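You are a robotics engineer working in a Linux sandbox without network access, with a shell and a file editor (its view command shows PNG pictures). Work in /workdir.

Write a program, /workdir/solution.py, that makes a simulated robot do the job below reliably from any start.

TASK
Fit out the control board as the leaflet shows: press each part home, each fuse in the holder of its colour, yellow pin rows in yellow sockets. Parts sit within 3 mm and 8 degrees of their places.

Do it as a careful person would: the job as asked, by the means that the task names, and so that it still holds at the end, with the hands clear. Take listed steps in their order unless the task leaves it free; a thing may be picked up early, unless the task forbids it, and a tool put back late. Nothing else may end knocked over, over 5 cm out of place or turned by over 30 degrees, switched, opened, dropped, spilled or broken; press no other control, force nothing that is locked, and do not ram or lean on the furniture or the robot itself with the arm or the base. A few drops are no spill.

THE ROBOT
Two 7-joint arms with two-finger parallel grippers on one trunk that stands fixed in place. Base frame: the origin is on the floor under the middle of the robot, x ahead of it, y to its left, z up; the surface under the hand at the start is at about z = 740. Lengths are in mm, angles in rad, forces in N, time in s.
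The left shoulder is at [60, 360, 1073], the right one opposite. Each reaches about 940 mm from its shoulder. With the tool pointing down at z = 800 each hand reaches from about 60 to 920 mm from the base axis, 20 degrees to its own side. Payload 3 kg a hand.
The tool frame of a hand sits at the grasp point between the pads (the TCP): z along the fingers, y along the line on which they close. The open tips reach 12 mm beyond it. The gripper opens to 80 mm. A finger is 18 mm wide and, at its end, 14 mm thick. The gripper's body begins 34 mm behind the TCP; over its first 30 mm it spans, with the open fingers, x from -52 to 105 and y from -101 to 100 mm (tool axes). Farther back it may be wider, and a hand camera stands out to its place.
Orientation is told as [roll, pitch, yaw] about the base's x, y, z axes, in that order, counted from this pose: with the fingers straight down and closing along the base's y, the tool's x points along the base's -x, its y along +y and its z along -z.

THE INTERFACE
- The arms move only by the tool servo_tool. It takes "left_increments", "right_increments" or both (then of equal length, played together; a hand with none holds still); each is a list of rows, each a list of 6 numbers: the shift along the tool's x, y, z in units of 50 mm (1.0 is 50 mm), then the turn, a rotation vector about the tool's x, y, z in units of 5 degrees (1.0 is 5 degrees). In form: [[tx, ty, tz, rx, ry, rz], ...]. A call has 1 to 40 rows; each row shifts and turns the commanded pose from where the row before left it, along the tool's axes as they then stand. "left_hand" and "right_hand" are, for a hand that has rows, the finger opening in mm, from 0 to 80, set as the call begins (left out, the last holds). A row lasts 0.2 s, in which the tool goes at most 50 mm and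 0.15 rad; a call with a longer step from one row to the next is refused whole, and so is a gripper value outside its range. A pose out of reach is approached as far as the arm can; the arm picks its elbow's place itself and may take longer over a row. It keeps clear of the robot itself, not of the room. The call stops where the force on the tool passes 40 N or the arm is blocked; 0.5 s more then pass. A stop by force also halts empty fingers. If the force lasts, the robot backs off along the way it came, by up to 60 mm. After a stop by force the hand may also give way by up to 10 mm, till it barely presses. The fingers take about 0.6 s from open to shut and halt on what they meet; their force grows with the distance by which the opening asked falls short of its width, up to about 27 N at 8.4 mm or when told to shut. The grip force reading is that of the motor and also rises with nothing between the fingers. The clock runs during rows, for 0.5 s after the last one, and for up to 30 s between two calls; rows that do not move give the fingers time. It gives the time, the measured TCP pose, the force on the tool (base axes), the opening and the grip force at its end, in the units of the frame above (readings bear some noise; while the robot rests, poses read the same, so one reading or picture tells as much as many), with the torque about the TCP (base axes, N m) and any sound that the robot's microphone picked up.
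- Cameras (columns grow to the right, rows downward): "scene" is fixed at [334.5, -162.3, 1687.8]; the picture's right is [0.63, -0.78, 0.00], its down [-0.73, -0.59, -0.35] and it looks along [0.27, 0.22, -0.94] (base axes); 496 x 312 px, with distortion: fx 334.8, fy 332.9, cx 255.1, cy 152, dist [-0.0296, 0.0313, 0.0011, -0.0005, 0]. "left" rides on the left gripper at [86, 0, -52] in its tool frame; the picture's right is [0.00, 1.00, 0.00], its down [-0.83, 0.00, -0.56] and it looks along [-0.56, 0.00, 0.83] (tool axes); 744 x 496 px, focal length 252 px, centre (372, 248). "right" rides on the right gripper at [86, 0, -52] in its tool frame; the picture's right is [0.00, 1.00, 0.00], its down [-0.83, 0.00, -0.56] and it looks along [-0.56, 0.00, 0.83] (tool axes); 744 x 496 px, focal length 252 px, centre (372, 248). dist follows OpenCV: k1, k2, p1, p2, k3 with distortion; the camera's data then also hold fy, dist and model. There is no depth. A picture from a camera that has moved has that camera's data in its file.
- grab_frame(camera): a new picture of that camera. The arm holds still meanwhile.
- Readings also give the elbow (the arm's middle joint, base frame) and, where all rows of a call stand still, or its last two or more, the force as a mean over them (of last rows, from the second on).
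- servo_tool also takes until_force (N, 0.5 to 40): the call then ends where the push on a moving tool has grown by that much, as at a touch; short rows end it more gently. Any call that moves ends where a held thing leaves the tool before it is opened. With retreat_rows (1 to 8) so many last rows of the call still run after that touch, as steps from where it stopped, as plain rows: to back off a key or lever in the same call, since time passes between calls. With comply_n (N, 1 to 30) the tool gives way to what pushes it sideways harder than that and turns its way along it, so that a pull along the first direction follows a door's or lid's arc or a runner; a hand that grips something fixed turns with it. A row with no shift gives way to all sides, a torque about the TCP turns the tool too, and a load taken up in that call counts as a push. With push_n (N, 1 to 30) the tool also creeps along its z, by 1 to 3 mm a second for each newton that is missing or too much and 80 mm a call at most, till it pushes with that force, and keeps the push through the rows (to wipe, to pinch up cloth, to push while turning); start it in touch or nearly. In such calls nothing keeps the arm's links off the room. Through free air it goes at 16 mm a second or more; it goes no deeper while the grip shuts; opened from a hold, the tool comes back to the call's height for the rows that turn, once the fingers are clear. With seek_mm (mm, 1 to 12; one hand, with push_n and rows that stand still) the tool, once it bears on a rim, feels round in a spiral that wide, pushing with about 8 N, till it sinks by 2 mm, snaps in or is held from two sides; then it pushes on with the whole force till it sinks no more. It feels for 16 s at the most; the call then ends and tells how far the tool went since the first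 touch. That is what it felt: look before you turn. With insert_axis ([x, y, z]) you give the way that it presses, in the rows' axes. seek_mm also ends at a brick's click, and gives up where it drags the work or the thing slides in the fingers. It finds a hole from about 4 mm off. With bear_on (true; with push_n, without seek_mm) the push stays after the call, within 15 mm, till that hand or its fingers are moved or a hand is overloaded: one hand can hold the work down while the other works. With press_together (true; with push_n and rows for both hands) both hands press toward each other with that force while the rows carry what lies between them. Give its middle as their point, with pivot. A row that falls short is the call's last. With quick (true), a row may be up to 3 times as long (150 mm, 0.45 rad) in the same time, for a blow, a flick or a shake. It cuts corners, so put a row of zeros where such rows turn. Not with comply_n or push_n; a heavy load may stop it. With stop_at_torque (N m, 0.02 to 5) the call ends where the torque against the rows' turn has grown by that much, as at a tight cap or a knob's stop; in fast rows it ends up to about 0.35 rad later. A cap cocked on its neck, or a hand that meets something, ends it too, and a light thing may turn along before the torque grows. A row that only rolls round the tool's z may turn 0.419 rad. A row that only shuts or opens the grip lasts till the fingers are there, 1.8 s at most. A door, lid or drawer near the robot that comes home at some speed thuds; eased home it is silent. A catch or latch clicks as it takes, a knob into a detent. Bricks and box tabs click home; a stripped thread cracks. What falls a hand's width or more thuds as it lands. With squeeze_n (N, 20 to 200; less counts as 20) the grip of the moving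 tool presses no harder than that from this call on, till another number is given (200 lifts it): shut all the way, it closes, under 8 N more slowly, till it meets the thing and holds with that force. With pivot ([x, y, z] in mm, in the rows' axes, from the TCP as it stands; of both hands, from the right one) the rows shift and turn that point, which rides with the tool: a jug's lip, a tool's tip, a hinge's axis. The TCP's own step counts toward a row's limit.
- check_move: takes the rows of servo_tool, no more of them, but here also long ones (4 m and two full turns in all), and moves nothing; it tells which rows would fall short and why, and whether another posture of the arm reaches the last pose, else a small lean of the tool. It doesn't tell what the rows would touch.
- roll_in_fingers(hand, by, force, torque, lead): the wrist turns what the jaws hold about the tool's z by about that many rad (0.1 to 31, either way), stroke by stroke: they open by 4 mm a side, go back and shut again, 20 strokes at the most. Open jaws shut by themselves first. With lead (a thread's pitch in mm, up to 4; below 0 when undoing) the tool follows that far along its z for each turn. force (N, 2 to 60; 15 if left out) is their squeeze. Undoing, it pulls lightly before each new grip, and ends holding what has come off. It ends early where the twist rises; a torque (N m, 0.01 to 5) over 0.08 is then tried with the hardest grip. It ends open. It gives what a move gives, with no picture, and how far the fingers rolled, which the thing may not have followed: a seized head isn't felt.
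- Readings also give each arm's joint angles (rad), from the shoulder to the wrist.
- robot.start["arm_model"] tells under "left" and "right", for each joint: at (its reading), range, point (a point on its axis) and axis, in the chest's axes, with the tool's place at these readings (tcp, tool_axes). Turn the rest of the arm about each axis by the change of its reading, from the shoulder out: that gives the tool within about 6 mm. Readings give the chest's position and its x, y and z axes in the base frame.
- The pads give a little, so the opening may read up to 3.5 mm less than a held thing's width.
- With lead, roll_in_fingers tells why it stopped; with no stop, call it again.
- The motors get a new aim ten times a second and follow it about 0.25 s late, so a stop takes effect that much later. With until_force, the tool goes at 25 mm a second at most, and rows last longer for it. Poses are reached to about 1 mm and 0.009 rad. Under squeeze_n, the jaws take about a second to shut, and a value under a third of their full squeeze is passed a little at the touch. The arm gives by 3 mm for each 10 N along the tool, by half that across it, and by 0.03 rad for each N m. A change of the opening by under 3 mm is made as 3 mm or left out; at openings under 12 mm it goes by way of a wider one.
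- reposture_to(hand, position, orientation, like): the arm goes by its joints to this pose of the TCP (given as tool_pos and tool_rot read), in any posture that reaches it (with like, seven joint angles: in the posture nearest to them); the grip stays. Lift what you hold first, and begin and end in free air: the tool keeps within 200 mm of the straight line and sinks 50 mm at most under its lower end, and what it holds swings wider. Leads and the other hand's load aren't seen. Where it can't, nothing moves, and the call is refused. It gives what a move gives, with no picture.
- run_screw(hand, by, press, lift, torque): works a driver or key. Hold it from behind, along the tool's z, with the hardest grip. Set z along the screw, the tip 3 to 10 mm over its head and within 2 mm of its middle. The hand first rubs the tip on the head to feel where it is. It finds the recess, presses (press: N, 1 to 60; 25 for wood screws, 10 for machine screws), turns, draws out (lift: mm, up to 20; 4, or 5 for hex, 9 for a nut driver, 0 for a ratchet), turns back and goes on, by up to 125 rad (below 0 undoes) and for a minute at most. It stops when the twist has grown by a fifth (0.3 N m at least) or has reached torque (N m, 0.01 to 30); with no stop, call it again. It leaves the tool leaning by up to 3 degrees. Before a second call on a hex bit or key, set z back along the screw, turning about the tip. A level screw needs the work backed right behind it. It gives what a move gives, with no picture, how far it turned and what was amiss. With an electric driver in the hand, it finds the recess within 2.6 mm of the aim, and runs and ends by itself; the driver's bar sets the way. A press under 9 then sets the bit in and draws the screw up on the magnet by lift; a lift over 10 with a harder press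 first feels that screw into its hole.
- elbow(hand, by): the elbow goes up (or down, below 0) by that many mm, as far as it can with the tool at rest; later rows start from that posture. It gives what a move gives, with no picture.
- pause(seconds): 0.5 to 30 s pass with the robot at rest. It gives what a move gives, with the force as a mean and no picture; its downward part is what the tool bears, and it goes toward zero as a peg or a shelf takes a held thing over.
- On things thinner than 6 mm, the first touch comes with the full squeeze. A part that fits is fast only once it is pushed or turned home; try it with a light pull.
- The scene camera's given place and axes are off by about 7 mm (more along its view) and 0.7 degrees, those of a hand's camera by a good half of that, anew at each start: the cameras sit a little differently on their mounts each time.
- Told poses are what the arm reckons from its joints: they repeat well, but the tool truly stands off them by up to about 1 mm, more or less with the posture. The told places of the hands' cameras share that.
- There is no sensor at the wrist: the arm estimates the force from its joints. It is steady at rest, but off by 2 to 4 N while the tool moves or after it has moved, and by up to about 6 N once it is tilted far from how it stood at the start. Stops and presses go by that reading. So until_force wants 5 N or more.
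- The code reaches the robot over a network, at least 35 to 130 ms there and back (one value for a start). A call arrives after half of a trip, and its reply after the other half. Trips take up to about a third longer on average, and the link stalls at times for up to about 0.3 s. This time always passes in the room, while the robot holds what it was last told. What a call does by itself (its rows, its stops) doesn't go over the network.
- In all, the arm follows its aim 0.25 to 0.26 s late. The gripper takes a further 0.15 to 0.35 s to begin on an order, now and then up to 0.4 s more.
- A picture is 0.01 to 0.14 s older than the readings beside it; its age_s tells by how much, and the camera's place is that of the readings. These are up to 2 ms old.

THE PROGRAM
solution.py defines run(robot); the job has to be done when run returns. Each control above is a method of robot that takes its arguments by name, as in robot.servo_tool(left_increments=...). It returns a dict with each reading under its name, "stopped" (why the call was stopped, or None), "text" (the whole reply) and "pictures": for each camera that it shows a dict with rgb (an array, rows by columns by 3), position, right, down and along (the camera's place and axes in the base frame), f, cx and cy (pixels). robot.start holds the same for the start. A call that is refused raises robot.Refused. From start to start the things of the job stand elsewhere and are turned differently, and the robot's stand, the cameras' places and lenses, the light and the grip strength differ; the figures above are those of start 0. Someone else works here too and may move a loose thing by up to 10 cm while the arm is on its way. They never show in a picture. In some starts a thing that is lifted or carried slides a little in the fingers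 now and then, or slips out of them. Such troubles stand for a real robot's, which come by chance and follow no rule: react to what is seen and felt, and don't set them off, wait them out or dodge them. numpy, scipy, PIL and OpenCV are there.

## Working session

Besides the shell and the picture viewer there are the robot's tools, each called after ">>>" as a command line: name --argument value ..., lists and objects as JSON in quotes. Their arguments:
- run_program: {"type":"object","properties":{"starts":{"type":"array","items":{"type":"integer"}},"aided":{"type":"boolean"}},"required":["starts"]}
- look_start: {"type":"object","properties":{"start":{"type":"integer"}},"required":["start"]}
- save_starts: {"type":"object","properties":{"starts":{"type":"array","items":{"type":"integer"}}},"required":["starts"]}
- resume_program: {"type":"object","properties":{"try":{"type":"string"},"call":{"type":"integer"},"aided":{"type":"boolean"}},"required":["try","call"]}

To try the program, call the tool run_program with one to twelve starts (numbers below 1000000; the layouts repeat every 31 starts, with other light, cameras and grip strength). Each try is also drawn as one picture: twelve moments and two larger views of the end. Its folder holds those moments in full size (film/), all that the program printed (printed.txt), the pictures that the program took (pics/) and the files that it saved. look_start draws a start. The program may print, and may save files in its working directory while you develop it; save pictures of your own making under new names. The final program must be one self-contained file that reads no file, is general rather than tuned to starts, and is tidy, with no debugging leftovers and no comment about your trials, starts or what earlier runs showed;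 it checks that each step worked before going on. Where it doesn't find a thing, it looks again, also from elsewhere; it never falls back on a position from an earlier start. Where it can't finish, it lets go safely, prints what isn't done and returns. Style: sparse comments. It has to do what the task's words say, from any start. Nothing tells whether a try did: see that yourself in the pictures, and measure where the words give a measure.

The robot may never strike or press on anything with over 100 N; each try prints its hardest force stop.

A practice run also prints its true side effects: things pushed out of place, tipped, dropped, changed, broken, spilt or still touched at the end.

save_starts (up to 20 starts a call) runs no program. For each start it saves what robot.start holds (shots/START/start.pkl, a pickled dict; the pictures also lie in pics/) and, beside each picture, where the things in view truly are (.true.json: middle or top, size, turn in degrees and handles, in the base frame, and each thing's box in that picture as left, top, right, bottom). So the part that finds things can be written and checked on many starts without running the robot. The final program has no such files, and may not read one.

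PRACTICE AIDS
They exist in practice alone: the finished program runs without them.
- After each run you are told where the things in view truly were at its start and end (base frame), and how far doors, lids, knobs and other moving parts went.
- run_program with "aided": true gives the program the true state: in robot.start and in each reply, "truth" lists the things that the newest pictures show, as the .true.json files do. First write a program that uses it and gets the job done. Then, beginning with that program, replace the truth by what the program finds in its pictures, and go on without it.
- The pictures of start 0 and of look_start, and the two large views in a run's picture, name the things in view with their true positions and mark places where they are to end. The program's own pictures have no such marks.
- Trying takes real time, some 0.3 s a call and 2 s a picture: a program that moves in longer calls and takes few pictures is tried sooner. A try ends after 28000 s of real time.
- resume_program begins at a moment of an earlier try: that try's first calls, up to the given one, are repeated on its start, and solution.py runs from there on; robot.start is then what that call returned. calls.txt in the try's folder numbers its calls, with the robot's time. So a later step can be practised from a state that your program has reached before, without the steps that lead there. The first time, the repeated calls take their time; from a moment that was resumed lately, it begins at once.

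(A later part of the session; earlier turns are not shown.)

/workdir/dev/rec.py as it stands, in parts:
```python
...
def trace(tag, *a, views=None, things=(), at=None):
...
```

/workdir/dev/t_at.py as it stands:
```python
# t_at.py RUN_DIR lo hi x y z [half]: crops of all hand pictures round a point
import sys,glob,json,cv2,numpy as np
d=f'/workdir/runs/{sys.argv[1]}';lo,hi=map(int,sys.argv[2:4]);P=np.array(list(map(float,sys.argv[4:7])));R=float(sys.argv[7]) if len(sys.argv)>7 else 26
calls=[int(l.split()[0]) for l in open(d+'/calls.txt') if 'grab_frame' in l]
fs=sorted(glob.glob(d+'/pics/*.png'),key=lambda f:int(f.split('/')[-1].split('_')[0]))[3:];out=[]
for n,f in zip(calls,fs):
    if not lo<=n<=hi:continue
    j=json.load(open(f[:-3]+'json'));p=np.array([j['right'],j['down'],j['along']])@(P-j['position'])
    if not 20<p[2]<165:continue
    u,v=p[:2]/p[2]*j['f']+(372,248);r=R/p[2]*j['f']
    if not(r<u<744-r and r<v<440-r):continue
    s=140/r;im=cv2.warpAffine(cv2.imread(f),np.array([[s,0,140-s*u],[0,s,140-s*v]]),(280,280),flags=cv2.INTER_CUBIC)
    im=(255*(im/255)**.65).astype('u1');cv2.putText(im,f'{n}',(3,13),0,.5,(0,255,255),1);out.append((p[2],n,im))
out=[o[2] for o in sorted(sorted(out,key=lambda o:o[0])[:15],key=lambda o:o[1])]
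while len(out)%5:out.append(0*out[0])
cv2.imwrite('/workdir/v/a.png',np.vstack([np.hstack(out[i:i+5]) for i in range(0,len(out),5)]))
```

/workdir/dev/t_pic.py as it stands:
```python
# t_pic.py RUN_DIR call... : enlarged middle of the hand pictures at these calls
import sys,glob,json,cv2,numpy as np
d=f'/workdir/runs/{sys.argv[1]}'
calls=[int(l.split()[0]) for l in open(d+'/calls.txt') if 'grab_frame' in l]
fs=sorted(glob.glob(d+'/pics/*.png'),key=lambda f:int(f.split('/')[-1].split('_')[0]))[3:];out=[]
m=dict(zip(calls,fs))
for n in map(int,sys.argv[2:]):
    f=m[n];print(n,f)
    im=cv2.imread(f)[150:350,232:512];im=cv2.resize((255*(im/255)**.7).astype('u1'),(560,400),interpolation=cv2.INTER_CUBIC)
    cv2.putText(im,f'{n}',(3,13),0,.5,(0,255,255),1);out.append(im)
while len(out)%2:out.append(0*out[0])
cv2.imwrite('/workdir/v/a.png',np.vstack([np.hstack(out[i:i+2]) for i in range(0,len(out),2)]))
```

View /workdir/v/a.png

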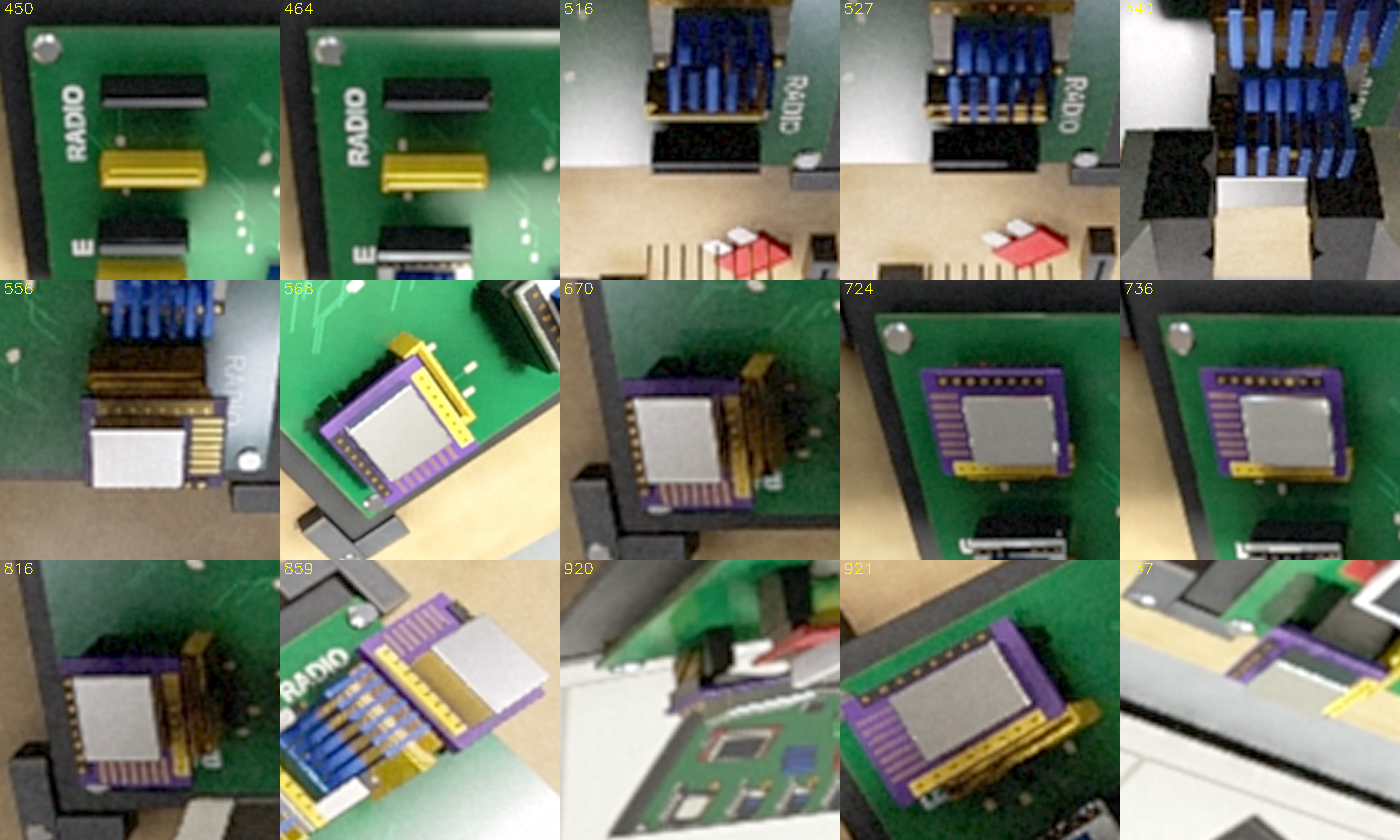

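```bash
cd /workdir; cp v/a.png v/b.png; python3 dev/t_at.py 056_start22254 600 1100 634 -100 775; sed -n 1,95p src/15_models.py
```

```text
# ---------------------------------------------------------------- the things of the job
# A part's origin lies in the plane on which it seats, with its pins below; a socket's lies in its top.

def headers(half, count, pin=0.55, long=5.78):
    prisms, (low, high) = [], CARD
    for x, paint in ((-half, "yellow"), (half, "black")):
        prisms += [block(x, 0, 2.26, count * 2.54, 0, low, paint),
                   block(x, 0, 2.06, count * 2.54, high, high + 0.5, paint)]
        prisms += [block(x, (k - (count - 1) / 2) * 2.54, pin, pin, -long, 0, "gold") for k in range(count)]
    return prisms


def driver(root=6.73, wide=8.8, deep=13.86, fin=0.98):
    fins = [block(0, k * (deep - fin), wide, fin, root, 15.5, "navy") for k in np.linspace(-1, 1, 6) / 2]
    return headers(6.35, 8) + [
        block(0, 0, 15.33, 20.29, *CARD, "white"), block(0, 0, wide, deep, CARD[1], root, "navy")] + fins


def radio():
    return headers(8.89, 8) + [
        block(0, 0, 20.3, 25.41, *CARD, "purple"), block(0, -2.97, 13.14, 15.95, CARD[1], 7.1, "steel"),
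        block(0, 9.35, 13.45, 5.04, CARD[1], CARD[1], "copper")]


def display(top=8.49):
    return headers(16.51, 4) + [
        block(0, 0, 36.36, 25.51, *CARD, "wine"), block(0, 0, 28.02, 22.13, CARD[1], top, "white"),
        block(0, 0, 24.68, 17.67, top, top, "screen")]


def fuse(paint, lip=9.71):
    return [block(side * 4.59, 0, 4.95, 0.55, -6.78, 0, "steel") for side in (-1, 1)] + [
        block(0, 0, 18.47, 3.85, 0, lip, paint), block(0, 0, 18.92, 4.6, lip, 12.38, paint)]


def relay(wide=5.99, thick=0.55, long=8.77, x=5.45, top=23.14):
    return [block(-x, 0, wide, thick, -long, 0, "gold"), block(x, 0, thick, wide, -long, 0, "gold"),
            block(0, 0, 22.6, 14.94, 0, top, "grey"), block(-8.04, 0, 4.78, 11.91, top, top, "white")]


def plug(top=13.45, deep=11.5):
    return [wedge(-3.15, 3.13, 14.17, 9.46, -7.52, 0, "green"), block(0, 0, 14.78, deep, 0, top, "green")] + [
        prism for side in (-1, 1) for prism in (disc(side * 3.51, 0, 2.04, top, top + 0.55, "steel"),
                                                block(side * 3.8, -deep / 2 - 0.05, 4.08, 0.1, 2.94, 7.96, "slate"))]


def strips(half, count):
    return [prism for x, paint in ((-half, "yellow"), (half, "black")) for prism in (
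        block(x, 0, 3.9, count * 2.54 + 1.11, -STRIP, 0, paint),
        block(x, 0, 1.61, count * 2.54 - 0.69, 0, 0, paint + " slot"))]


def holder(paint):
    return [block(0, 0, 18.94, 8.24, -HOLDER, 0, paint)] + [
        block(side * 4.61, 0, 6.51, 1.86, 0, 0, paint + " slot") for side in (-1, 1)]


def relay_socket(x=5.51, long=14.13, wide=8.9, slot=7.44, slit=1.93):
    return [block(-(wide + long) / 4, 0, 2 * x - wide / 2 + long / 2, wide, -BASE, 0, "ivory"),
            block(x, 0, wide, long, -BASE, 0, "ivory"),
            block(-x, 0, slot, slit, 0, 0, "ivory slot"), block(x, 0, slit, slot, 0, 0, "ivory slot")]


def plug_socket(outer=5.26, inner=3.45):
    return [wedge(-outer, outer, 19.8, 12.97, -SHROUD, 0, "mint"), wedge(-inner, inner, 14.46, 9.74, 0, 0, "mint slot")]


def finger(pad=9.36, root=-5.03, tip=10.34, knee=-22.23, outer=26.09, inner=17.95, half=8.31, wide=8.04):
    """Its x is the tool's y from the pad's face, its y the tool's z."""
    return [([(0, root), (pad, root), (pad, tip), (0, tip)], -half, half, "pad"),
            ([(pad, root), (14.81, root), (14.41, tip), (pad, tip)], -half, half, "finger"),
            ([(inner, knee), (outer, knee), (16.15, root), (7.95, root)], -wide, wide, "finger"),
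            ([(inner, -34), (outer, -34), (outer, knee), (inner, knee)], -wide, wide, "finger"),
            ([(12, -34), (inner, -34), (inner, knee), (13, knee)], -wide, wide, "finger")]


CARD = 2.45, 4.17
STRIP, HOLDER, BASE, SHROUD = 7.65, 9.1, 9.85, 7.84
FINGER = Shape(finger())
PARTS = {"driver": driver(), "radio": radio(), "red fuse": fuse("red"), "blue fuse": fuse("blue"), "relay": relay(),
         "display": display(), "plug": plug()}

# The seats in the leaflet's order, on the board whose origin is the middle of its top face.
SEATS = [("driver", strips(6.35, 8), (-60 + 29 * k, 32, STRIP)) for k in range(4)] + [
    ("radio", strips(8.89, 8), (59.94, 29.97, STRIP)),
    ("red fuse", holder("red"), (-21.17, -2.65, HOLDER)), ("blue fuse", holder("blue"), (11.84, -2.75, HOLDER)),
    ("relay", relay_socket(), (-57.7, -2.56, BASE)), ("display", strips(16.51, 4), (53.91, -21.74, STRIP))] + [
    ("plug", plug_socket(), (-62.16 + 29 * k, -37.56, SHROUD)) for k in range(3)]
MARKS = [(Shape(prisms), shift(*at)) for _, prisms, at in SEATS]
MARKS += [(Shape([block(0, 0, 11.74, 11.09, 0, 0.46, "slate")]), shift(19.74, -43.87))]
MARKS += [(Shape([disc(0, 0, 2.61, 0, 1.06, "white")]), shift(x * 75.89, y * 50.89)) for x in (-1, 1) for y in (-1, 1)]

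KIT_TOP, TABLE_TOP = -12.2, -26.2
```

View /workdir/v/a.png

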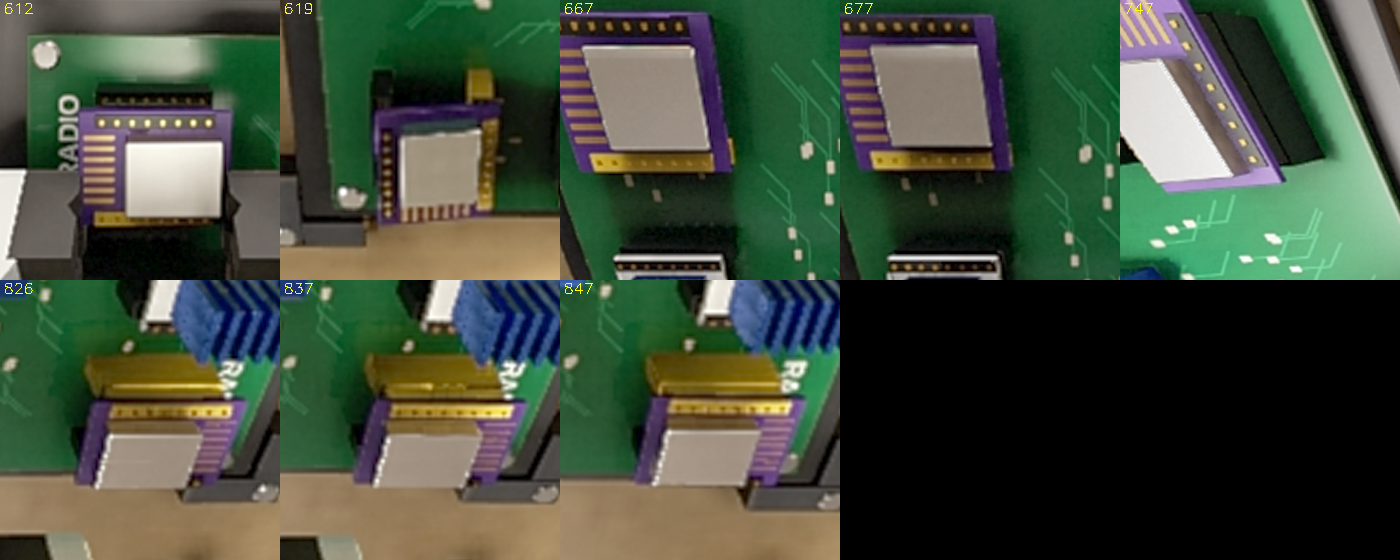

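```bash
cd /workdir; python3 dev/t_pic.py 056_start81291 510 516 521 527; cat src/70_finder.py; sed -n 108,260p src/65_parts.py
```

```text
510 /workdir/runs/056_start81291/pics/560_left.png
516 /workdir/runs/056_start81291/pics/566_left.png
521 /workdir/runs/056_start81291/pics/571_left.png
527 /workdir/runs/056_start81291/pics/578_left.png


class Finder(Bench):
    """Finds the loose parts and how they lie."""

    def missing(self):
        """The kinds of which not all parts are accounted for."""
        parts = self.loose + list(self.seated.values()) + [hand.held for hand in self.hands if hand.held]
        known = [part.kind.name for part in parts]
        wanted = [name for name, _, _ in SEATS]
        return [kind for name, kind in KINDS.items() if known.count(name) < wanted.count(name)]

    def chart(self, views):
        """Plans of what is not yet explained; notes the leaflet and large things on the way."""
        signs, plan = evidence(views, self.board, self.things())
        foot = find_leaflet(signs["any"]) if self.foot is None else inv(self.board) @ self.foot
        paper = np.zeros(plan.shape[:2], bool)
        if foot is not None:
            self.foot, across = self.board @ foot, apply(inv(foot), plan)
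            paper = (across[..., 1] > -8) & (abs(across[..., 0]) < 215 + across[..., 1])
        heaps, spans = find_heaps(signs["any"] * ~paper)
        if self.clutter is None:
            self.clutter = [Boxes.spanning(span).at(self.board) for span in spans]
        self.set_board(self.board)
        return {hue: layer * ~(paper | heaps) for hue, layer in signs.items()}, plan

    def on_floor(self, at):
        return np.r_[at[:2], self.board[2, 3] + floor_under(apply(inv(self.board), at)) + 6]

    def on_board(self, at):
        return (abs(apply(inv(self.board), at)[:2]) < (92, 67)).all()

    def close_views(self, at):
        """Two near views of a spot, from sides that change with each visit."""
        views, aside = [], ASIDE[sum(norm(at - spot) < 15 for spot in self.inspected) % 3]
        self.inspected.append(at)
        for hand in sorted(self.hands, key=lambda hand: hand.side * (self.board[1, 3] - at[1])):
            self.clear_away(hand.other, at)
            if hand.width < 70 and not hand.held:
                hand.grip(80)
            views += filter(None, [self.glance(hand, at, 105, yaw + aside, 26) for yaw in (-45, 45)])
            if len(views) > 1:
                break
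        return views

    def oddness(self, kind, poses):
        boxes = kind.boxes.at(poses)
        return np.maximum(-boxes.gap(FLOORS.at(self.board)), boxes.gap(self.scenery()))

    def identify(self, kinds, views, at):
        """The part of one of these kinds that best fits some views of a spot, and how plainly it shows."""
        known, parts = self.things(), []
        things = known + kit_piece(self.board, at)
        ways = list(product((known, []), (0, 8, 16))) if self.on_board(at) else [(known, 0)]
        for kind in kinds:
            priors = sum((shortlist(kind, views, hidden, self.board, at, perch) for hidden, perch in ways), [])
            parts.append(recognise(kind, priors, views, things, self.oddness))
        part = right_way_round(likeliest(parts, views[:3], things), views[:3], things, self.oddness)
        part = refine(part, views[:3], things, held_still(part.kind, part.pose, 1, 0.7))
        belief = np.interp(likeness(part, views[:2]), (0.15, 0.35), (0, 1)) * (self.oddness(part.kind, part.pose) < 5)
        return settled(part, self.board), sum(plainness(part, views[:2], things)) * belief

    def inspect(self, kinds, at, views):
        """Looks closely at a spot, twice if in doubt, and notes the part there, if any; adds to the views."""
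        part, score = None, 0
        for _ in range(2):
            close = self.close_views(at)
            best = best_views(close, at) + best_views(views, at)
            views += close
            if best:
                part, score = max((part, score), self.identify(kinds, best, at), key=lambda found: found[1])
            if not 0.15 < score < 0.6:
                break
        taken = [other.middle for other in self.loose + [other.at(self.seat(k)) for k, other in self.seated.items()]]
        plain = part and score > (0.55 if part.kind.hue == "any" else 0.28)
        found = plain and all(norm(part.middle - spot) > 7 for spot in taken)
        trace("inspect", at.round(), part and part.kind.name, score, part and part.lead, views=part and best[:2],
              things=part and [(part.kind.shape, part.pose)])
        if found:
            self.loose.append(part)
            self.unknown = [place for place in self.unknown if norm((place - part.middle)[:2]) > 22]
        return found

    def search(self, views):
        """Looks closely at whatever the views hint at, coloured things first, till all parts are found."""
        for hues, least in ((list(HUES), 0.1), (list(HUES), 0.06), (["any"], 0.25), (["any"], 0.13)):
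            if not self.missing():
                break
            signs, plan = self.chart(views)
            self.unknown = [apply(self.board, spot) for spot in peaks(signs["any"], plan, 0.45)]
            spots = [(hue, apply(self.board, thickest(signs[hue], plan, spot, 17)[0]))
                     for hue in hues for spot in peaks(signs[hue], plan, least, 22 if hue == "any" else 13)]
            for hue, at in sorted(spots, key=lambda spot: spot[1][1] * (len(hues) > 1)):
                kinds = [kind for kind in self.missing() if hue in (kind.hue, "any")]
                near = [part.middle for part in self.loose if hue in (part.kind.hue, "any")]
                near += [place for sort, place in self.empty if sort == hue]
                if kinds and all(norm((at - place)[:2]) > 12 for place in near):
                    kinds += [part.kind for part in self.loose if part.kind.hue == hue]
                    if not self.inspect(list(dict.fromkeys(kinds)), at, views):
                        self.empty.append((hue, at))
        self.unknown = []

    def survey(self):
        """Looks over the whole bench; what may have been mistaken for a missing part is looked at afresh."""
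        missing = self.missing()
        self.loose = [part for part in self.loose
                      if all(kind is part.kind or kind.hue != part.kind.hue for kind in missing)]
        self.empty, self.surveys = [], self.surveys + 1
        self.search([view for hand in self.hands[::-1] for view in self.sweep(hand, self.surveys - 1)])

    def look_for(self, kind, at, fell=False):
        """Finds a part again: where it should be, then round there, then all over the bench."""
        at, views = self.on_floor(at), []
        if not fell and self.inspect([kind], at, views):
            return
        hand = self.hands[int(at[1] < self.board[1, 3])]
        self.clear_away(hand.other, at)
        hand.grip(0)
        self.search(views + [view for view in (self.glance(hand, at, 210, yaw, 12) for yaw in (-40, 40)) if view])
        if kind in self.missing():
            self.survey()
        return shift(z=floor - apply(pose, self.shape.verts)[:, 2].min()) @ pose

    def differ(self, a, b):
        centre = shift(*self.shape.centre)
        return min((apart(a @ twin @ centre, b @ centre) for twin in self.twins), key=lambda d: d[1])

    def alike(self, a, b, degrees=10):
        return norm(apply(a - b, self.shape.centre)) < degrees / 3 and any(
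            ((a @ twin)[:3, :3] * b[:3, :3]).sum() > 1 + 2 * np.cos(np.radians(degrees)) for twin in self.twins)


KINDS = {name: Kind(name) for name in PARTS}


class Part:
    """A part as last seen; its pose is in the base frame, or in the tool's while it is held.

    lead is the misfit by which this pose has beaten those that look like it."""

    def __init__(self, kind, pose, lead=0.0):
        self.kind, self.pose, self.lead = kind, pose, lead

    def at(self, pose):
        return Part(self.kind, pose, self.lead)

    @property
    def middle(self):
        return apply(self.pose, self.kind.shape.centre)


def settled(part, board):
    """The part laid exactly on the table or the kit board, if it was seen to lie about so."""
    kind, up = part.kind, part.pose[2, :3]
    floor = board[2, 3] + floor_under(apply(inv(board) @ part.pose, kind.weight))
    rest = max(((rest @ twin)[2, :3] for rest in kind.rests for twin in kind.twins), key=lambda rest: rest @ up)
    pose = kind.lying(frame(part.pose[:3, :3]) @ align(rest, up), part.middle, floor)
    mm, degrees = kind.differ(pose, part.pose)
    flat = mm < 2.5 and degrees < 8 and kind.boxes.at(pose).gap(FLOORS.at(board)) > -1
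    return part.at(pose) if flat else part


def held_still(kind, pose, degrees, mm):
    """A prior on a pose, its spreads given in the base's axes about the part's middle."""
    link = carry(shift(*kind.shape.centre) @ frame(pose[:3, :3].T))
    return pose, link.T @ stiffness(degrees, mm) @ link


def part_patches(kind, views, things, points, step, border=2):
    patches = [Patch(view, kind.shape, points, border, step, 3 if step == 1 else 2, things + view.things, plain=1,
                     strict=0.3 if step == 1 else 1) for view in views]
    return [patch for patch in patches if not patch.empty]


def bare_misfit(patches):
    return max(sum(patch.compare(None, False)[0] for patch in patches), 1)


def recognise(kind, priors, views, things, oddness):
    """Fits guesses at a part's pose to views of a spot, ever finer; gives the best.

    oddness tells for a kind and its poses by how many mm these float or sink into the bench."""
    best, middle = [(prior[0], prior) for prior in priors], shift(*kind.shape.centre)
    ways = np.r_[np.eye(3), -np.eye(3)]
    tips = [middle @ turn(*12 * way) @ inv(middle) for way in ways] + [np.eye(4)]
    for step, count, slack, keep, jogs in ((2, 2, 0.7, 4, []), (2, 3, 0.7, 4, tips),
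                                           (1, 3, 0.4, 1, [shift(*1.2 * way) for way in ways])):
        best += [(best[0][0] @ jog, held_still(kind, best[0][0] @ jog, 15, 4)) for jog in jogs]
        window = np.concatenate([apply(pose, kind.outline.verts) for pose, _ in best])
        patches = part_patches(kind, views[:count], things, window, step, 5)
        poses, costs, _ = zip(*(fit(patches, pose, prior, slack, 10) for pose, prior in best))
        odd = np.maximum(oddness(kind, np.array(poses)) - 2 * slack - 0.5, 0)
        kept = []
        for k in np.argsort(np.divide(costs, bare_misfit(patches)) + 0.03 * odd):
            if len(kept) < keep and not any(kind.alike(poses[k], other) for other, _ in kept):
                kept.append((poses[k], best[k][1]))
        best = kept
    return Part(kind, best[0][0])


def likeliest(parts, views, things):
    """Of parts of different kinds, the one that best explains the same window of some views; in a tie the larger."""
    def misfit(part):
        patches = part_patches(part.kind, views, things, window, 1, 5)
        cost = fit(patches, part.pose, held_still(part.kind, part.pose, 1, 0.7), 0.4, 4)[1]
        return cost / part.kind.shape.radius ** 0.5

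    window = np.concatenate([apply(part.pose, part.kind.outline.verts) for part in parts])
    return min(parts, key=misfit)


def refine(part, views, things, prior, slack=0.4):
    """The part as some views show it, starting from the pose of the prior."""
    pose = prior[0]
    for step in (2, 1):
        patches = part_patches(part.kind, views, things, apply(pose, part.kind.shape.verts), step, 4 + 4 * step)
        pose = fit(patches, pose, prior, slack)[0]
    return part.at(pose)


def right_way_round(part, views, things, oddness):
    """The part, or the same with its pins elsewhere or its rows swapped, whichever the views favour."""
    kind, odd = part.kind, oddness(part.kind, part.pose @ part.kind.lookalikes)
    likes = kind.lookalikes[odd < odd[0] + 3]
    costs = np.r_[-part.lead / 2, np.zeros(len(likes) - 1)]
    window = np.concatenate([apply(part.pose @ like, kind.outline.verts) for like in likes])
    for patch in part_patches(kind, views, things, window, 1, 6):
        tries = []
        for _ in range(2):
            like = likes[1 + np.argmin(tries[0][1:]) if tries and len(likes) > 1 else 0]
            body = fit([patch], part.pose @ like, held_still(kind, part.pose @ like, 2, 0.8), 0, 8)[0] @ inv(like)
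            tries.append([patch.colour_misfit(body @ like, kind.hue_weight) for like in likes])
        costs += np.min(tries, 0)
    best = costs.argmin()
    return Part(kind, part.pose @ likes[best], np.delete(costs, best).min(initial=costs[best] + 1000) - costs[best])


def plainness(part, views, things):
    """How well views bear out a part: its sharpness, and the share of the misfit that it takes away."""
    patches = part_patches(part.kind, views, things, apply(part.pose, part.kind.shape.verts), 1, 8)
    pose = fit(patches, part.pose, held_still(part.kind, part.pose, 0.5, 0.3), 0, 4)[0]
    return sharpness(patches, pose), 1 - sum(patch.compare(pose, False)[0] for patch in patches) / bare_misfit(patches)


def likeness(part, views):
    """How much of the contrast between a part's paints some views show where it is drawn; 1 if all."""
    shape, pairs = part.kind.shape, [np.zeros((2, 1))]
    paints = np.r_[np.zeros((1, 4)), np.c_[COLOURS[shape.tints // 6], np.ones(len(shape.tints))]].astype(np.float32)
    for patch in part_patches(part.kind, views, [], apply(part.pose, shape.verts), 1):
        drawn = paints[patch.draw(shape, patch.to_camera @ part.pose)[0]]
        drawn = blurred(cv2.resize(drawn, (patch.w, patch.h), interpolation=cv2.INTER_AREA), patch.blur)
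        pair = np.log(np.array([drawn[..., :3], patch.image])[:, drawn[..., 3] > 0.9].reshape(2, -1) + 30)
        pairs.append(pair - pair.sum(1, keepdims=True) / max(pair.shape[1], 1))
    drawn, seen = np.concatenate(pairs, 1)
    return drawn @ seen / (drawn @ drawn + 1)


def all_turns(count):
    """Orientations spread evenly."""
    k = np.arange(count) + 0.5
    near, far = np.sqrt(k / count), np.sqrt(1 - k / count)
    a, b = 2 * np.pi * k / np.sqrt(2), 2 * np.pi * k / 1.533751168755204
    turns = Rotation.from_quat(np.c_[near * np.sin(a), near * np.cos(a), far * np.sin(b), far * np.cos(b)])
    return np.array([frame(rot) for rot in turns.as_matrix()])


def grain(dx, dy):
    """Edges as two channels that do not tell light-to-dark from dark-to-light; strong ones count alike."""
    return np.stack([dx * dx - dy * dy, 2 * dx * dy], -1) / (dx * dx + dy * dy + 1)[..., None]


def flat_signs(view, kind, grid, floor, things):
    """For a view laid flat: how well each spot suits a part's own hue, brass and greys, and its edges."""
    image = blurred(view.image, 0.9)
```

View /workdir/v/a.png

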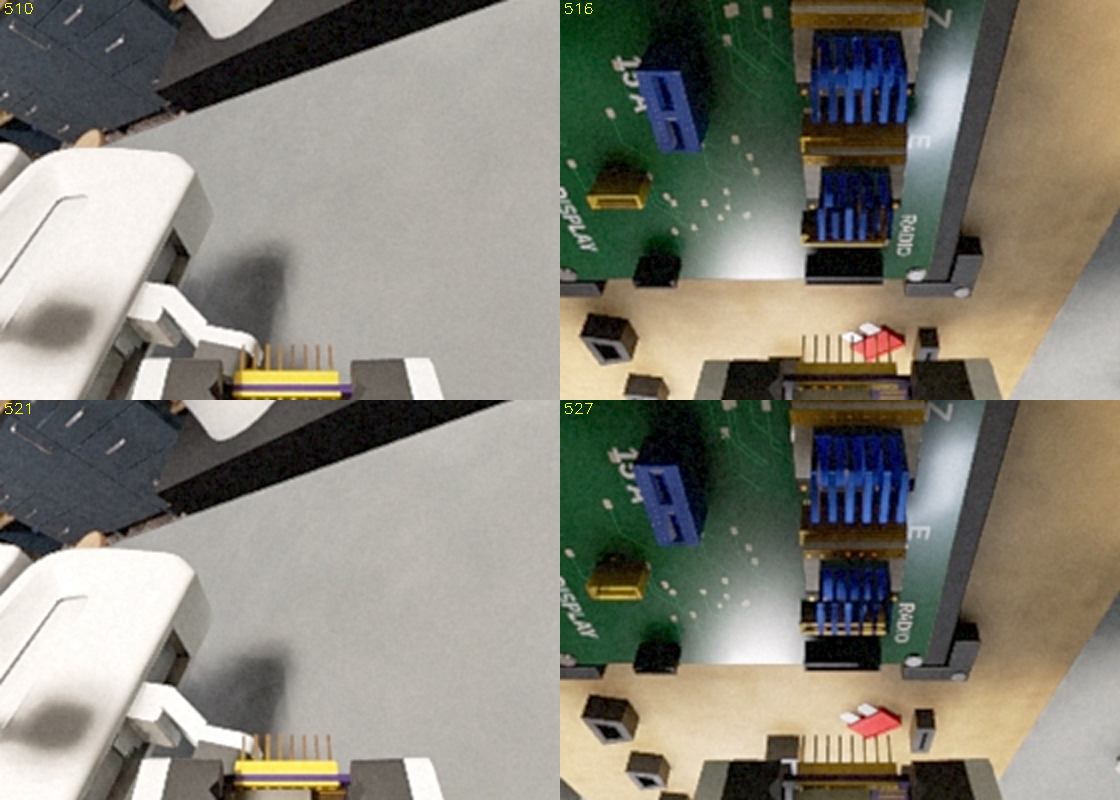

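```bash
cd /workdir; head -c 1500 runs/046_start8/trace.txt | tail -c 300; grep -E " (push|pressed|after|grip|taken|fast) " runs/046_start8/trace.txt | head -8 | cut -c1-200; for d in runs/039_* runs/042_* runs/046_*; do echo -n "$(basename $d) snaps $(grep -c '^heard.*snap' $d/log.txt) fast $(grep -c ' fast ' $d/trace.txt); "; done 2>/dev/null; ls runs/046_start8 | head -20 | tr '\n' ' '; grep -n -A25 "def run_views" dev/common.py; grep -n -A22 "^def fit_board" src/*.py | cut -d- -f3-; grep -n -A16 "def glance" src/60_bench.py; grep -n -A14 "def things" src/50_cell.py
```

```text
.74 -0.94  0.45] 1.78 1000.0 | true [ 0.8 -0.2  0.9] 0.1
222 check [ 0.31 -0.04  0.49] [-0.09  0.05 -0.07] -0.86 [-9.9   0.33 18.54] | true [ 1.5 -0.8  0.1] 1.7
222 board [-0.    0.02  0.05  0.59 -0.5  -0.  ] [0.68]
222 seat
230 push (0, 0) [0.6  0.03 9.17] [0.51 0.65 6.67] [0.49 0.49 2.06] [-0.3 -1207 grip 12.9 13.86 42.8 False
230 push (0, 0) [0.6  0.03 9.17] [0.51 0.65 6.67] [0.49 0.49 2.06] [-0.3 -1.6 28.6] True 12.5
239 pressed 30.0 [0.28 0.4  0.22] [ 1.3  0.  30.3] True
243 after 0.32 | true [0.4 0.3 1.1] 0.0
250 grip 19.8 20.32 43.0 False
270 taken [ 0.06  0.1   0.34  0.47 -0.58  0.44] 12.5 [2.1 0.1 2. ] [-2.3  1.7  0.6]
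293 push (0, 0) [ 0.15 -0.23  8.71] [0.44 0.41 3.61] [ 0.17  0.13 -0.28] [ 2.4  0.1 28.4] True 12.5
301 pressed 30.0 [-0.08 -0.04  0.73] [ 3.4  0.4 29.6] True
039_start0 snaps 0 fast ; 039_start10 snaps 12 fast 0; 039_start11 snaps 0 fast 0; 039_start12 snaps 12 fast 0; 039_start13 snaps 4 fast 0; 039_start14 snaps 12 fast 0; 039_start17 snaps 12 fast 0; 039_start3 snaps 12 fast 0; 039_start4 snaps 12 fast 0; 039_start5 snaps 12 fast 0; 039_start6 snaps 12 fast 0; 039_start7 snaps 12 fast 0; 042_start0 snaps 12 fast 2; 042_start1 snaps 12 fast 0; 042_start11 snaps 12 fast 0; 042_start15 snaps 12 fast 2; 042_start16 snaps 12 fast 3; 042_start18 snaps 12 fast 1; 042_start19 snaps 12 fast 0; 042_start2 snaps 12 fast 1; 042_start20 snaps 12 fast 1; 042_start8 snaps 12 fast 0; 046_start12 snaps 12 fast 2; 046_start13 snaps 12 fast 1; 046_start15 snaps 12 fast 0; 046_start18 snaps 12 fast 0; 046_start19 snaps 12 fast 1; 046_start23 snaps 12 fast 0; 046_start28 snaps 12 fast 1; 046_start29 snaps 12 fast 0; 046_start30 snaps 12 fast 0; 046_start8 snaps 12 fast 0; calls.txt ck1131.pkl ck198.pkl ck243.pkl ck305.pkl ck372.pkl ck432.pkl ck478.pkl ck544.pkl ck703.pkl ck765.pkl ck843.pkl ck906.pkl ck973.pkl film.png log.txt p0106_inspect.png p0116_inspect.png p0124_inspect.png p0132_inspect.png 60:def run_views(run,b,lo=0,hi=99999):
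61-    """{call: View} of a run's pictures, with the mounts of checkpoint b"""
62-    fs=sorted(glob.glob(f'/workdir/runs/{run}/pics/*.png'),key=lambda f:int(f.split('/')[-1].split('_')[0]))[3:]
63-    rd={};out={};k=0
64-    for l in open(f'/workdir/runs/{run}/log.txt'):
65-        m=re.match(r'(\w+_(tool_pos|tool_rot|gripper_width)): (.*)',l)
66-        if m:rd[m[1]]=eval(m[3])
67-        m=re.match(r"## (\d+) grab_frame \{'camera': '(\w+)'",l)
68-        if m:
69-            f=fs[k];k+=1;n=int(m[1]);assert m[2] in f
70-            if lo<=n<=hi and m[2]!='scene':
71-                h=b.hands[m[2]=='right'];d=json.load(open(f[:-3]+'json'));d['rgb']=cv2.imread(f)[...,::-1]
72-                old=dict(h.readings);h.readings.update(rd);out[n]=h.look(d);h.readings.update(old)
73-    return out
74-def cks(run):
75-    return sorted(int(f.split('/ck')[-1][:-4]) for f in glob.glob(f'/workdir/runs/{run}/ck*.pkl'))
src/55_calibrate.py:55:def fit_board(view, board, marks=MARKS, steps=(3, 2, 1), doubt=(2, 6)):
    """The board's pose as one view shows it, what is known of it, and the sharpness of the fit."""
    prior = board, stiffness(*doubt)
    for step in steps:
        patches = board_patches(view, board, marks, step)
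        if len(patches) < 4:
            return board, np.zeros((6, 6)), 0.0
        board, _, information = fit(patches, board, prior)
    return board, information, sharpness(patches, board)


def sight_fingers(hand, views, starts):
    """Where the fingers stand in the tool's frame, by views that show them at some openings."""
    def patches(tool, step):
        return [patch for view in views for patch in finger_patches(view, tool, view.width, step)]

    for view in views:
        view.pose, view.blur = hand.mount, hand.blur
    prior = np.eye(4), stiffness(0.001, 6)
    tried = [fit(patches(start, 3), start, prior, rounds=5)[0] for start in starts]
    tool = max(tried, key=lambda tool: sum(patch.gain(tool) for patch in patches(tool, 2)))
    for step in (2, 1):
        tool = fit(patches(tool, step), tool, prior)[0]
52:    def glance(self, hand, point, distance, yaw, lean):
53-        """Looks at a point from about there; None if the hand cannot get near such a pose."""
54-        changes = np.array(list(product((0, 15, 35, 70), (0, -25, 25, -55, 55), (0, -10, 12, 26, 40))))
55-        poses = [hand.facing(point, distance + d, yaw + y, lean + tip) for d, y, tip in changes]
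56-        if self.choose(hand, poses, abs(changes) @ (0.04, 0.04, 0.06)) is not None:
57-            return hand.look()
58-
59-    def locate_board(self, views):
60-        for attempt, hand in enumerate(self.hands * 3):
61-            board, score = find_board(views, (640, 0), 280, 3)
62-            if score > 0.35:
63-                return self.set_board(board, 15)
64-            self.park(hand.other)
65-            view = self.glance(hand, (620, hand.side * 60 * attempt, TABLE), 380, 0, 25)
66-            views = [view] if view else views
67-        raise Trouble("the board is not to be seen")
68-
```

```bash
cd /workdir; grep -n "snapped\|jammed" src/*.py | cut -c1-150; sed -n 1,40p src/50_cell.py; cat dev/main.py; python3 - <<'EOF'
import glob,re,numpy as np
D=[]
for f in glob.glob('/workdir/runs/04[26]_*/trace.txt'):
    w=None
    for l in open(f):
        p=l.split()
        if len(p)<3:continue
        if p[1]=='grip':w=float(p[2])
        elif p[1]=='taken':w=float(l.split(']')[1].split()[0])
        elif p[1]=='push':D.append((round(float(l.split('|')[0].split()[-1])-w,1),f.split('/')[-2],p[0]))
D.sort();print(len(D),D[:8],D[-6:])
EOF
```

```text
src/45_hands.py:23:        self.aim, self.held, self.span, self.snapped = self.pose, None, 0, False
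src/45_hands.py:54:        self.snapped |= any("snap" in line for line in reply["text"].splitlines() if line.startswith("heard"))
src/60_bench.py:32:        self.seated, self.foot, self.clutter, self.jammed = {}, None, None, False
src/85_seating.py:69:        part, rim, hand.snapped = hand.held, hand.held.kind.pins, False
src/85_seating.py:87:                if hand.snapped or where()[2] > height - 0.6:
src/85_seating.py:89:            trace("push", aim, above, touched, where(), hand.force, hand.snapped, hand.width)
src/85_seating.py:90:            if hand.snapped:
src/85_seating.py:104:            if rise and deep and not self.jammed and (hand.pose - low)[2, 3] < 0.9:
src/85_seating.py:146:                trace("pressed", force, (hand.pose - tool)[:3, 3], hand.force, hand.snapped)
src/85_seating.py:147:                if hand.snapped:
src/85_seating.py:158:        One that stays high is jammed askew, and counts as loose again."""
src/85_seating.py:161:            if hand.snapped or height < 1.2:
src/85_seating.py:164:        if not hand.snapped and not -2 < height < 1.2:
src/85_seating.py:165:            kind, self.jammed = self.seated.pop(k).kind, height > 0
src/85_seating.py:175:        if not hand.snapped:
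src/85_seating.py:180:            hand.other.snapped = hand.snapped
src/85_seating.py:185:        seat, self.jammed = self.hover(hand, k, slack), False
src/85_seating.py:189:        if not hand.snapped and self.comes_free(hand, k):
src/90_job.py:57:        hand.snapped = False
src/90_job.py:84:                    hand.snapped = False


# ---------------------------------------------------------------- getting about

TABLE, TABLE_EDGE = 740.0, 280.0
SWING_ROOM = 14.0
LUMP = Boxes.spanning((-16, 16, -16, 16, -6, 20))


class Cell:
    """The two hands and all that they have to keep clear of."""

    def __init__(self, robot):
        readings = dict(robot.start)
        self.hands = left, right = [Hand(robot, name, readings) for name in HANDS]
        left.other, right.other = right, left
        self.fixed = Boxes.spanning((200, 1400, -900, 900, 600, TABLE + 170), (790, 1400, -900, 900, 600, TABLE + 290))
        self.board, self.loose, self.unknown = None, [], []

    def scenery(self, without=None):
        return Boxes.joined([self.fixed] + [part.kind.boxes.at(part.pose) for part in self.loose if part is not without]
                            + [LUMP.at(shift(*at)) for at in self.unknown])

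    def surroundings(self, hand, without=None):
        other = hand.other
        return self.scenery(without) + other.body(other.pose) + other.chain.links(other.joints)[0]

    @staticmethod
    def room(hand, q, obstacles):
        return (hand.body(hand.chain.forward(q)[0]) + hand.chain.links(q)).gap(obstacles)

    @staticmethod
    def postures(hand, targets, obstacles, near=None):
        """The best posture for each target, and its cost; that is infinite where there is none."""
        near = hand.joints if near is None else near
        seeds = np.r_[[near], hand.seeds]
        q, found = hand.chain.solve(np.repeat(targets, len(seeds), 0), np.tile(seeds, (len(targets), 1)))
        cost = hand.chain.strain(q) + 0.25 * abs(q - near).max(1) + 0.1 * norm(q - near, axis=1)
        cost[~found] = np.inf
        if found.any():
def report(R,b,k):
    c=apply(b.seat(k),KINDS[SEATS[k][0]].shape.centre)
    note('==',k,SEATS[k][0],k in b.seated,k in b.unsure,[(np.round(t['centre']-c,1).tolist(),t['yaw'],t['tilt']) for t in R.truth or [] if t['name'] in NAME and norm(t['centre']-c)<12],'ck',R.n)
def go(R,b,stop=12):
    for k in list(range(stop))*2 if stop>0 else b.undone()[:-stop]:
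        if k not in b.undone():continue
        t0=time.time();b.fit_out(k);report(R,b,k);checkpoint(b,f'ck{R.n}');note('real',round(time.time()-t0))
def which(robot):
    class N:start={}
    return min(CK,key=lambda f:abs(restore(N,f).hands[0].readings['t']-robot.start['t']))
def run(robot):
    if CK:
        f=which(robot);R,b=resume(robot,f,int(f.split('ck')[-1][:-4]))
        if not b.loose and not b.seated:b.survey();checkpoint(b,f'ck{R.n}');note('surveyed',R.n,len(b.loose))
    else:
        R=TRACE['R']=Recorder(robot);b=Job(R);b.get_ready();checkpoint(b,f'ck{R.n}');note('surveyed',R.n,len(b.loose))
    try:go(R,b,STOP);b.withdraw()
    except Capped:print('capped')
    print('undone',b.undone())
255 [(-9.1, '046_start8', '831'), (-0.8, '042_start2', '774'), (-0.7, '042_start16', '517'), (-0.4, '042_start8', '302'), (-0.4, '046_start8', '230'), (-0.3, '042_start19', '535'), (-0.3, '042_start8', '1313'), (-0.3, '042_start8', '1320')] [(0.3, '046_start23', '1046'), (0.3, '046_start23', '249'), (0.3, '046_start23', '315'), (0.3, '046_start30', '639'), (0.4, '042_start16', '475'), (0.4, '042_start8', '1069')]
```

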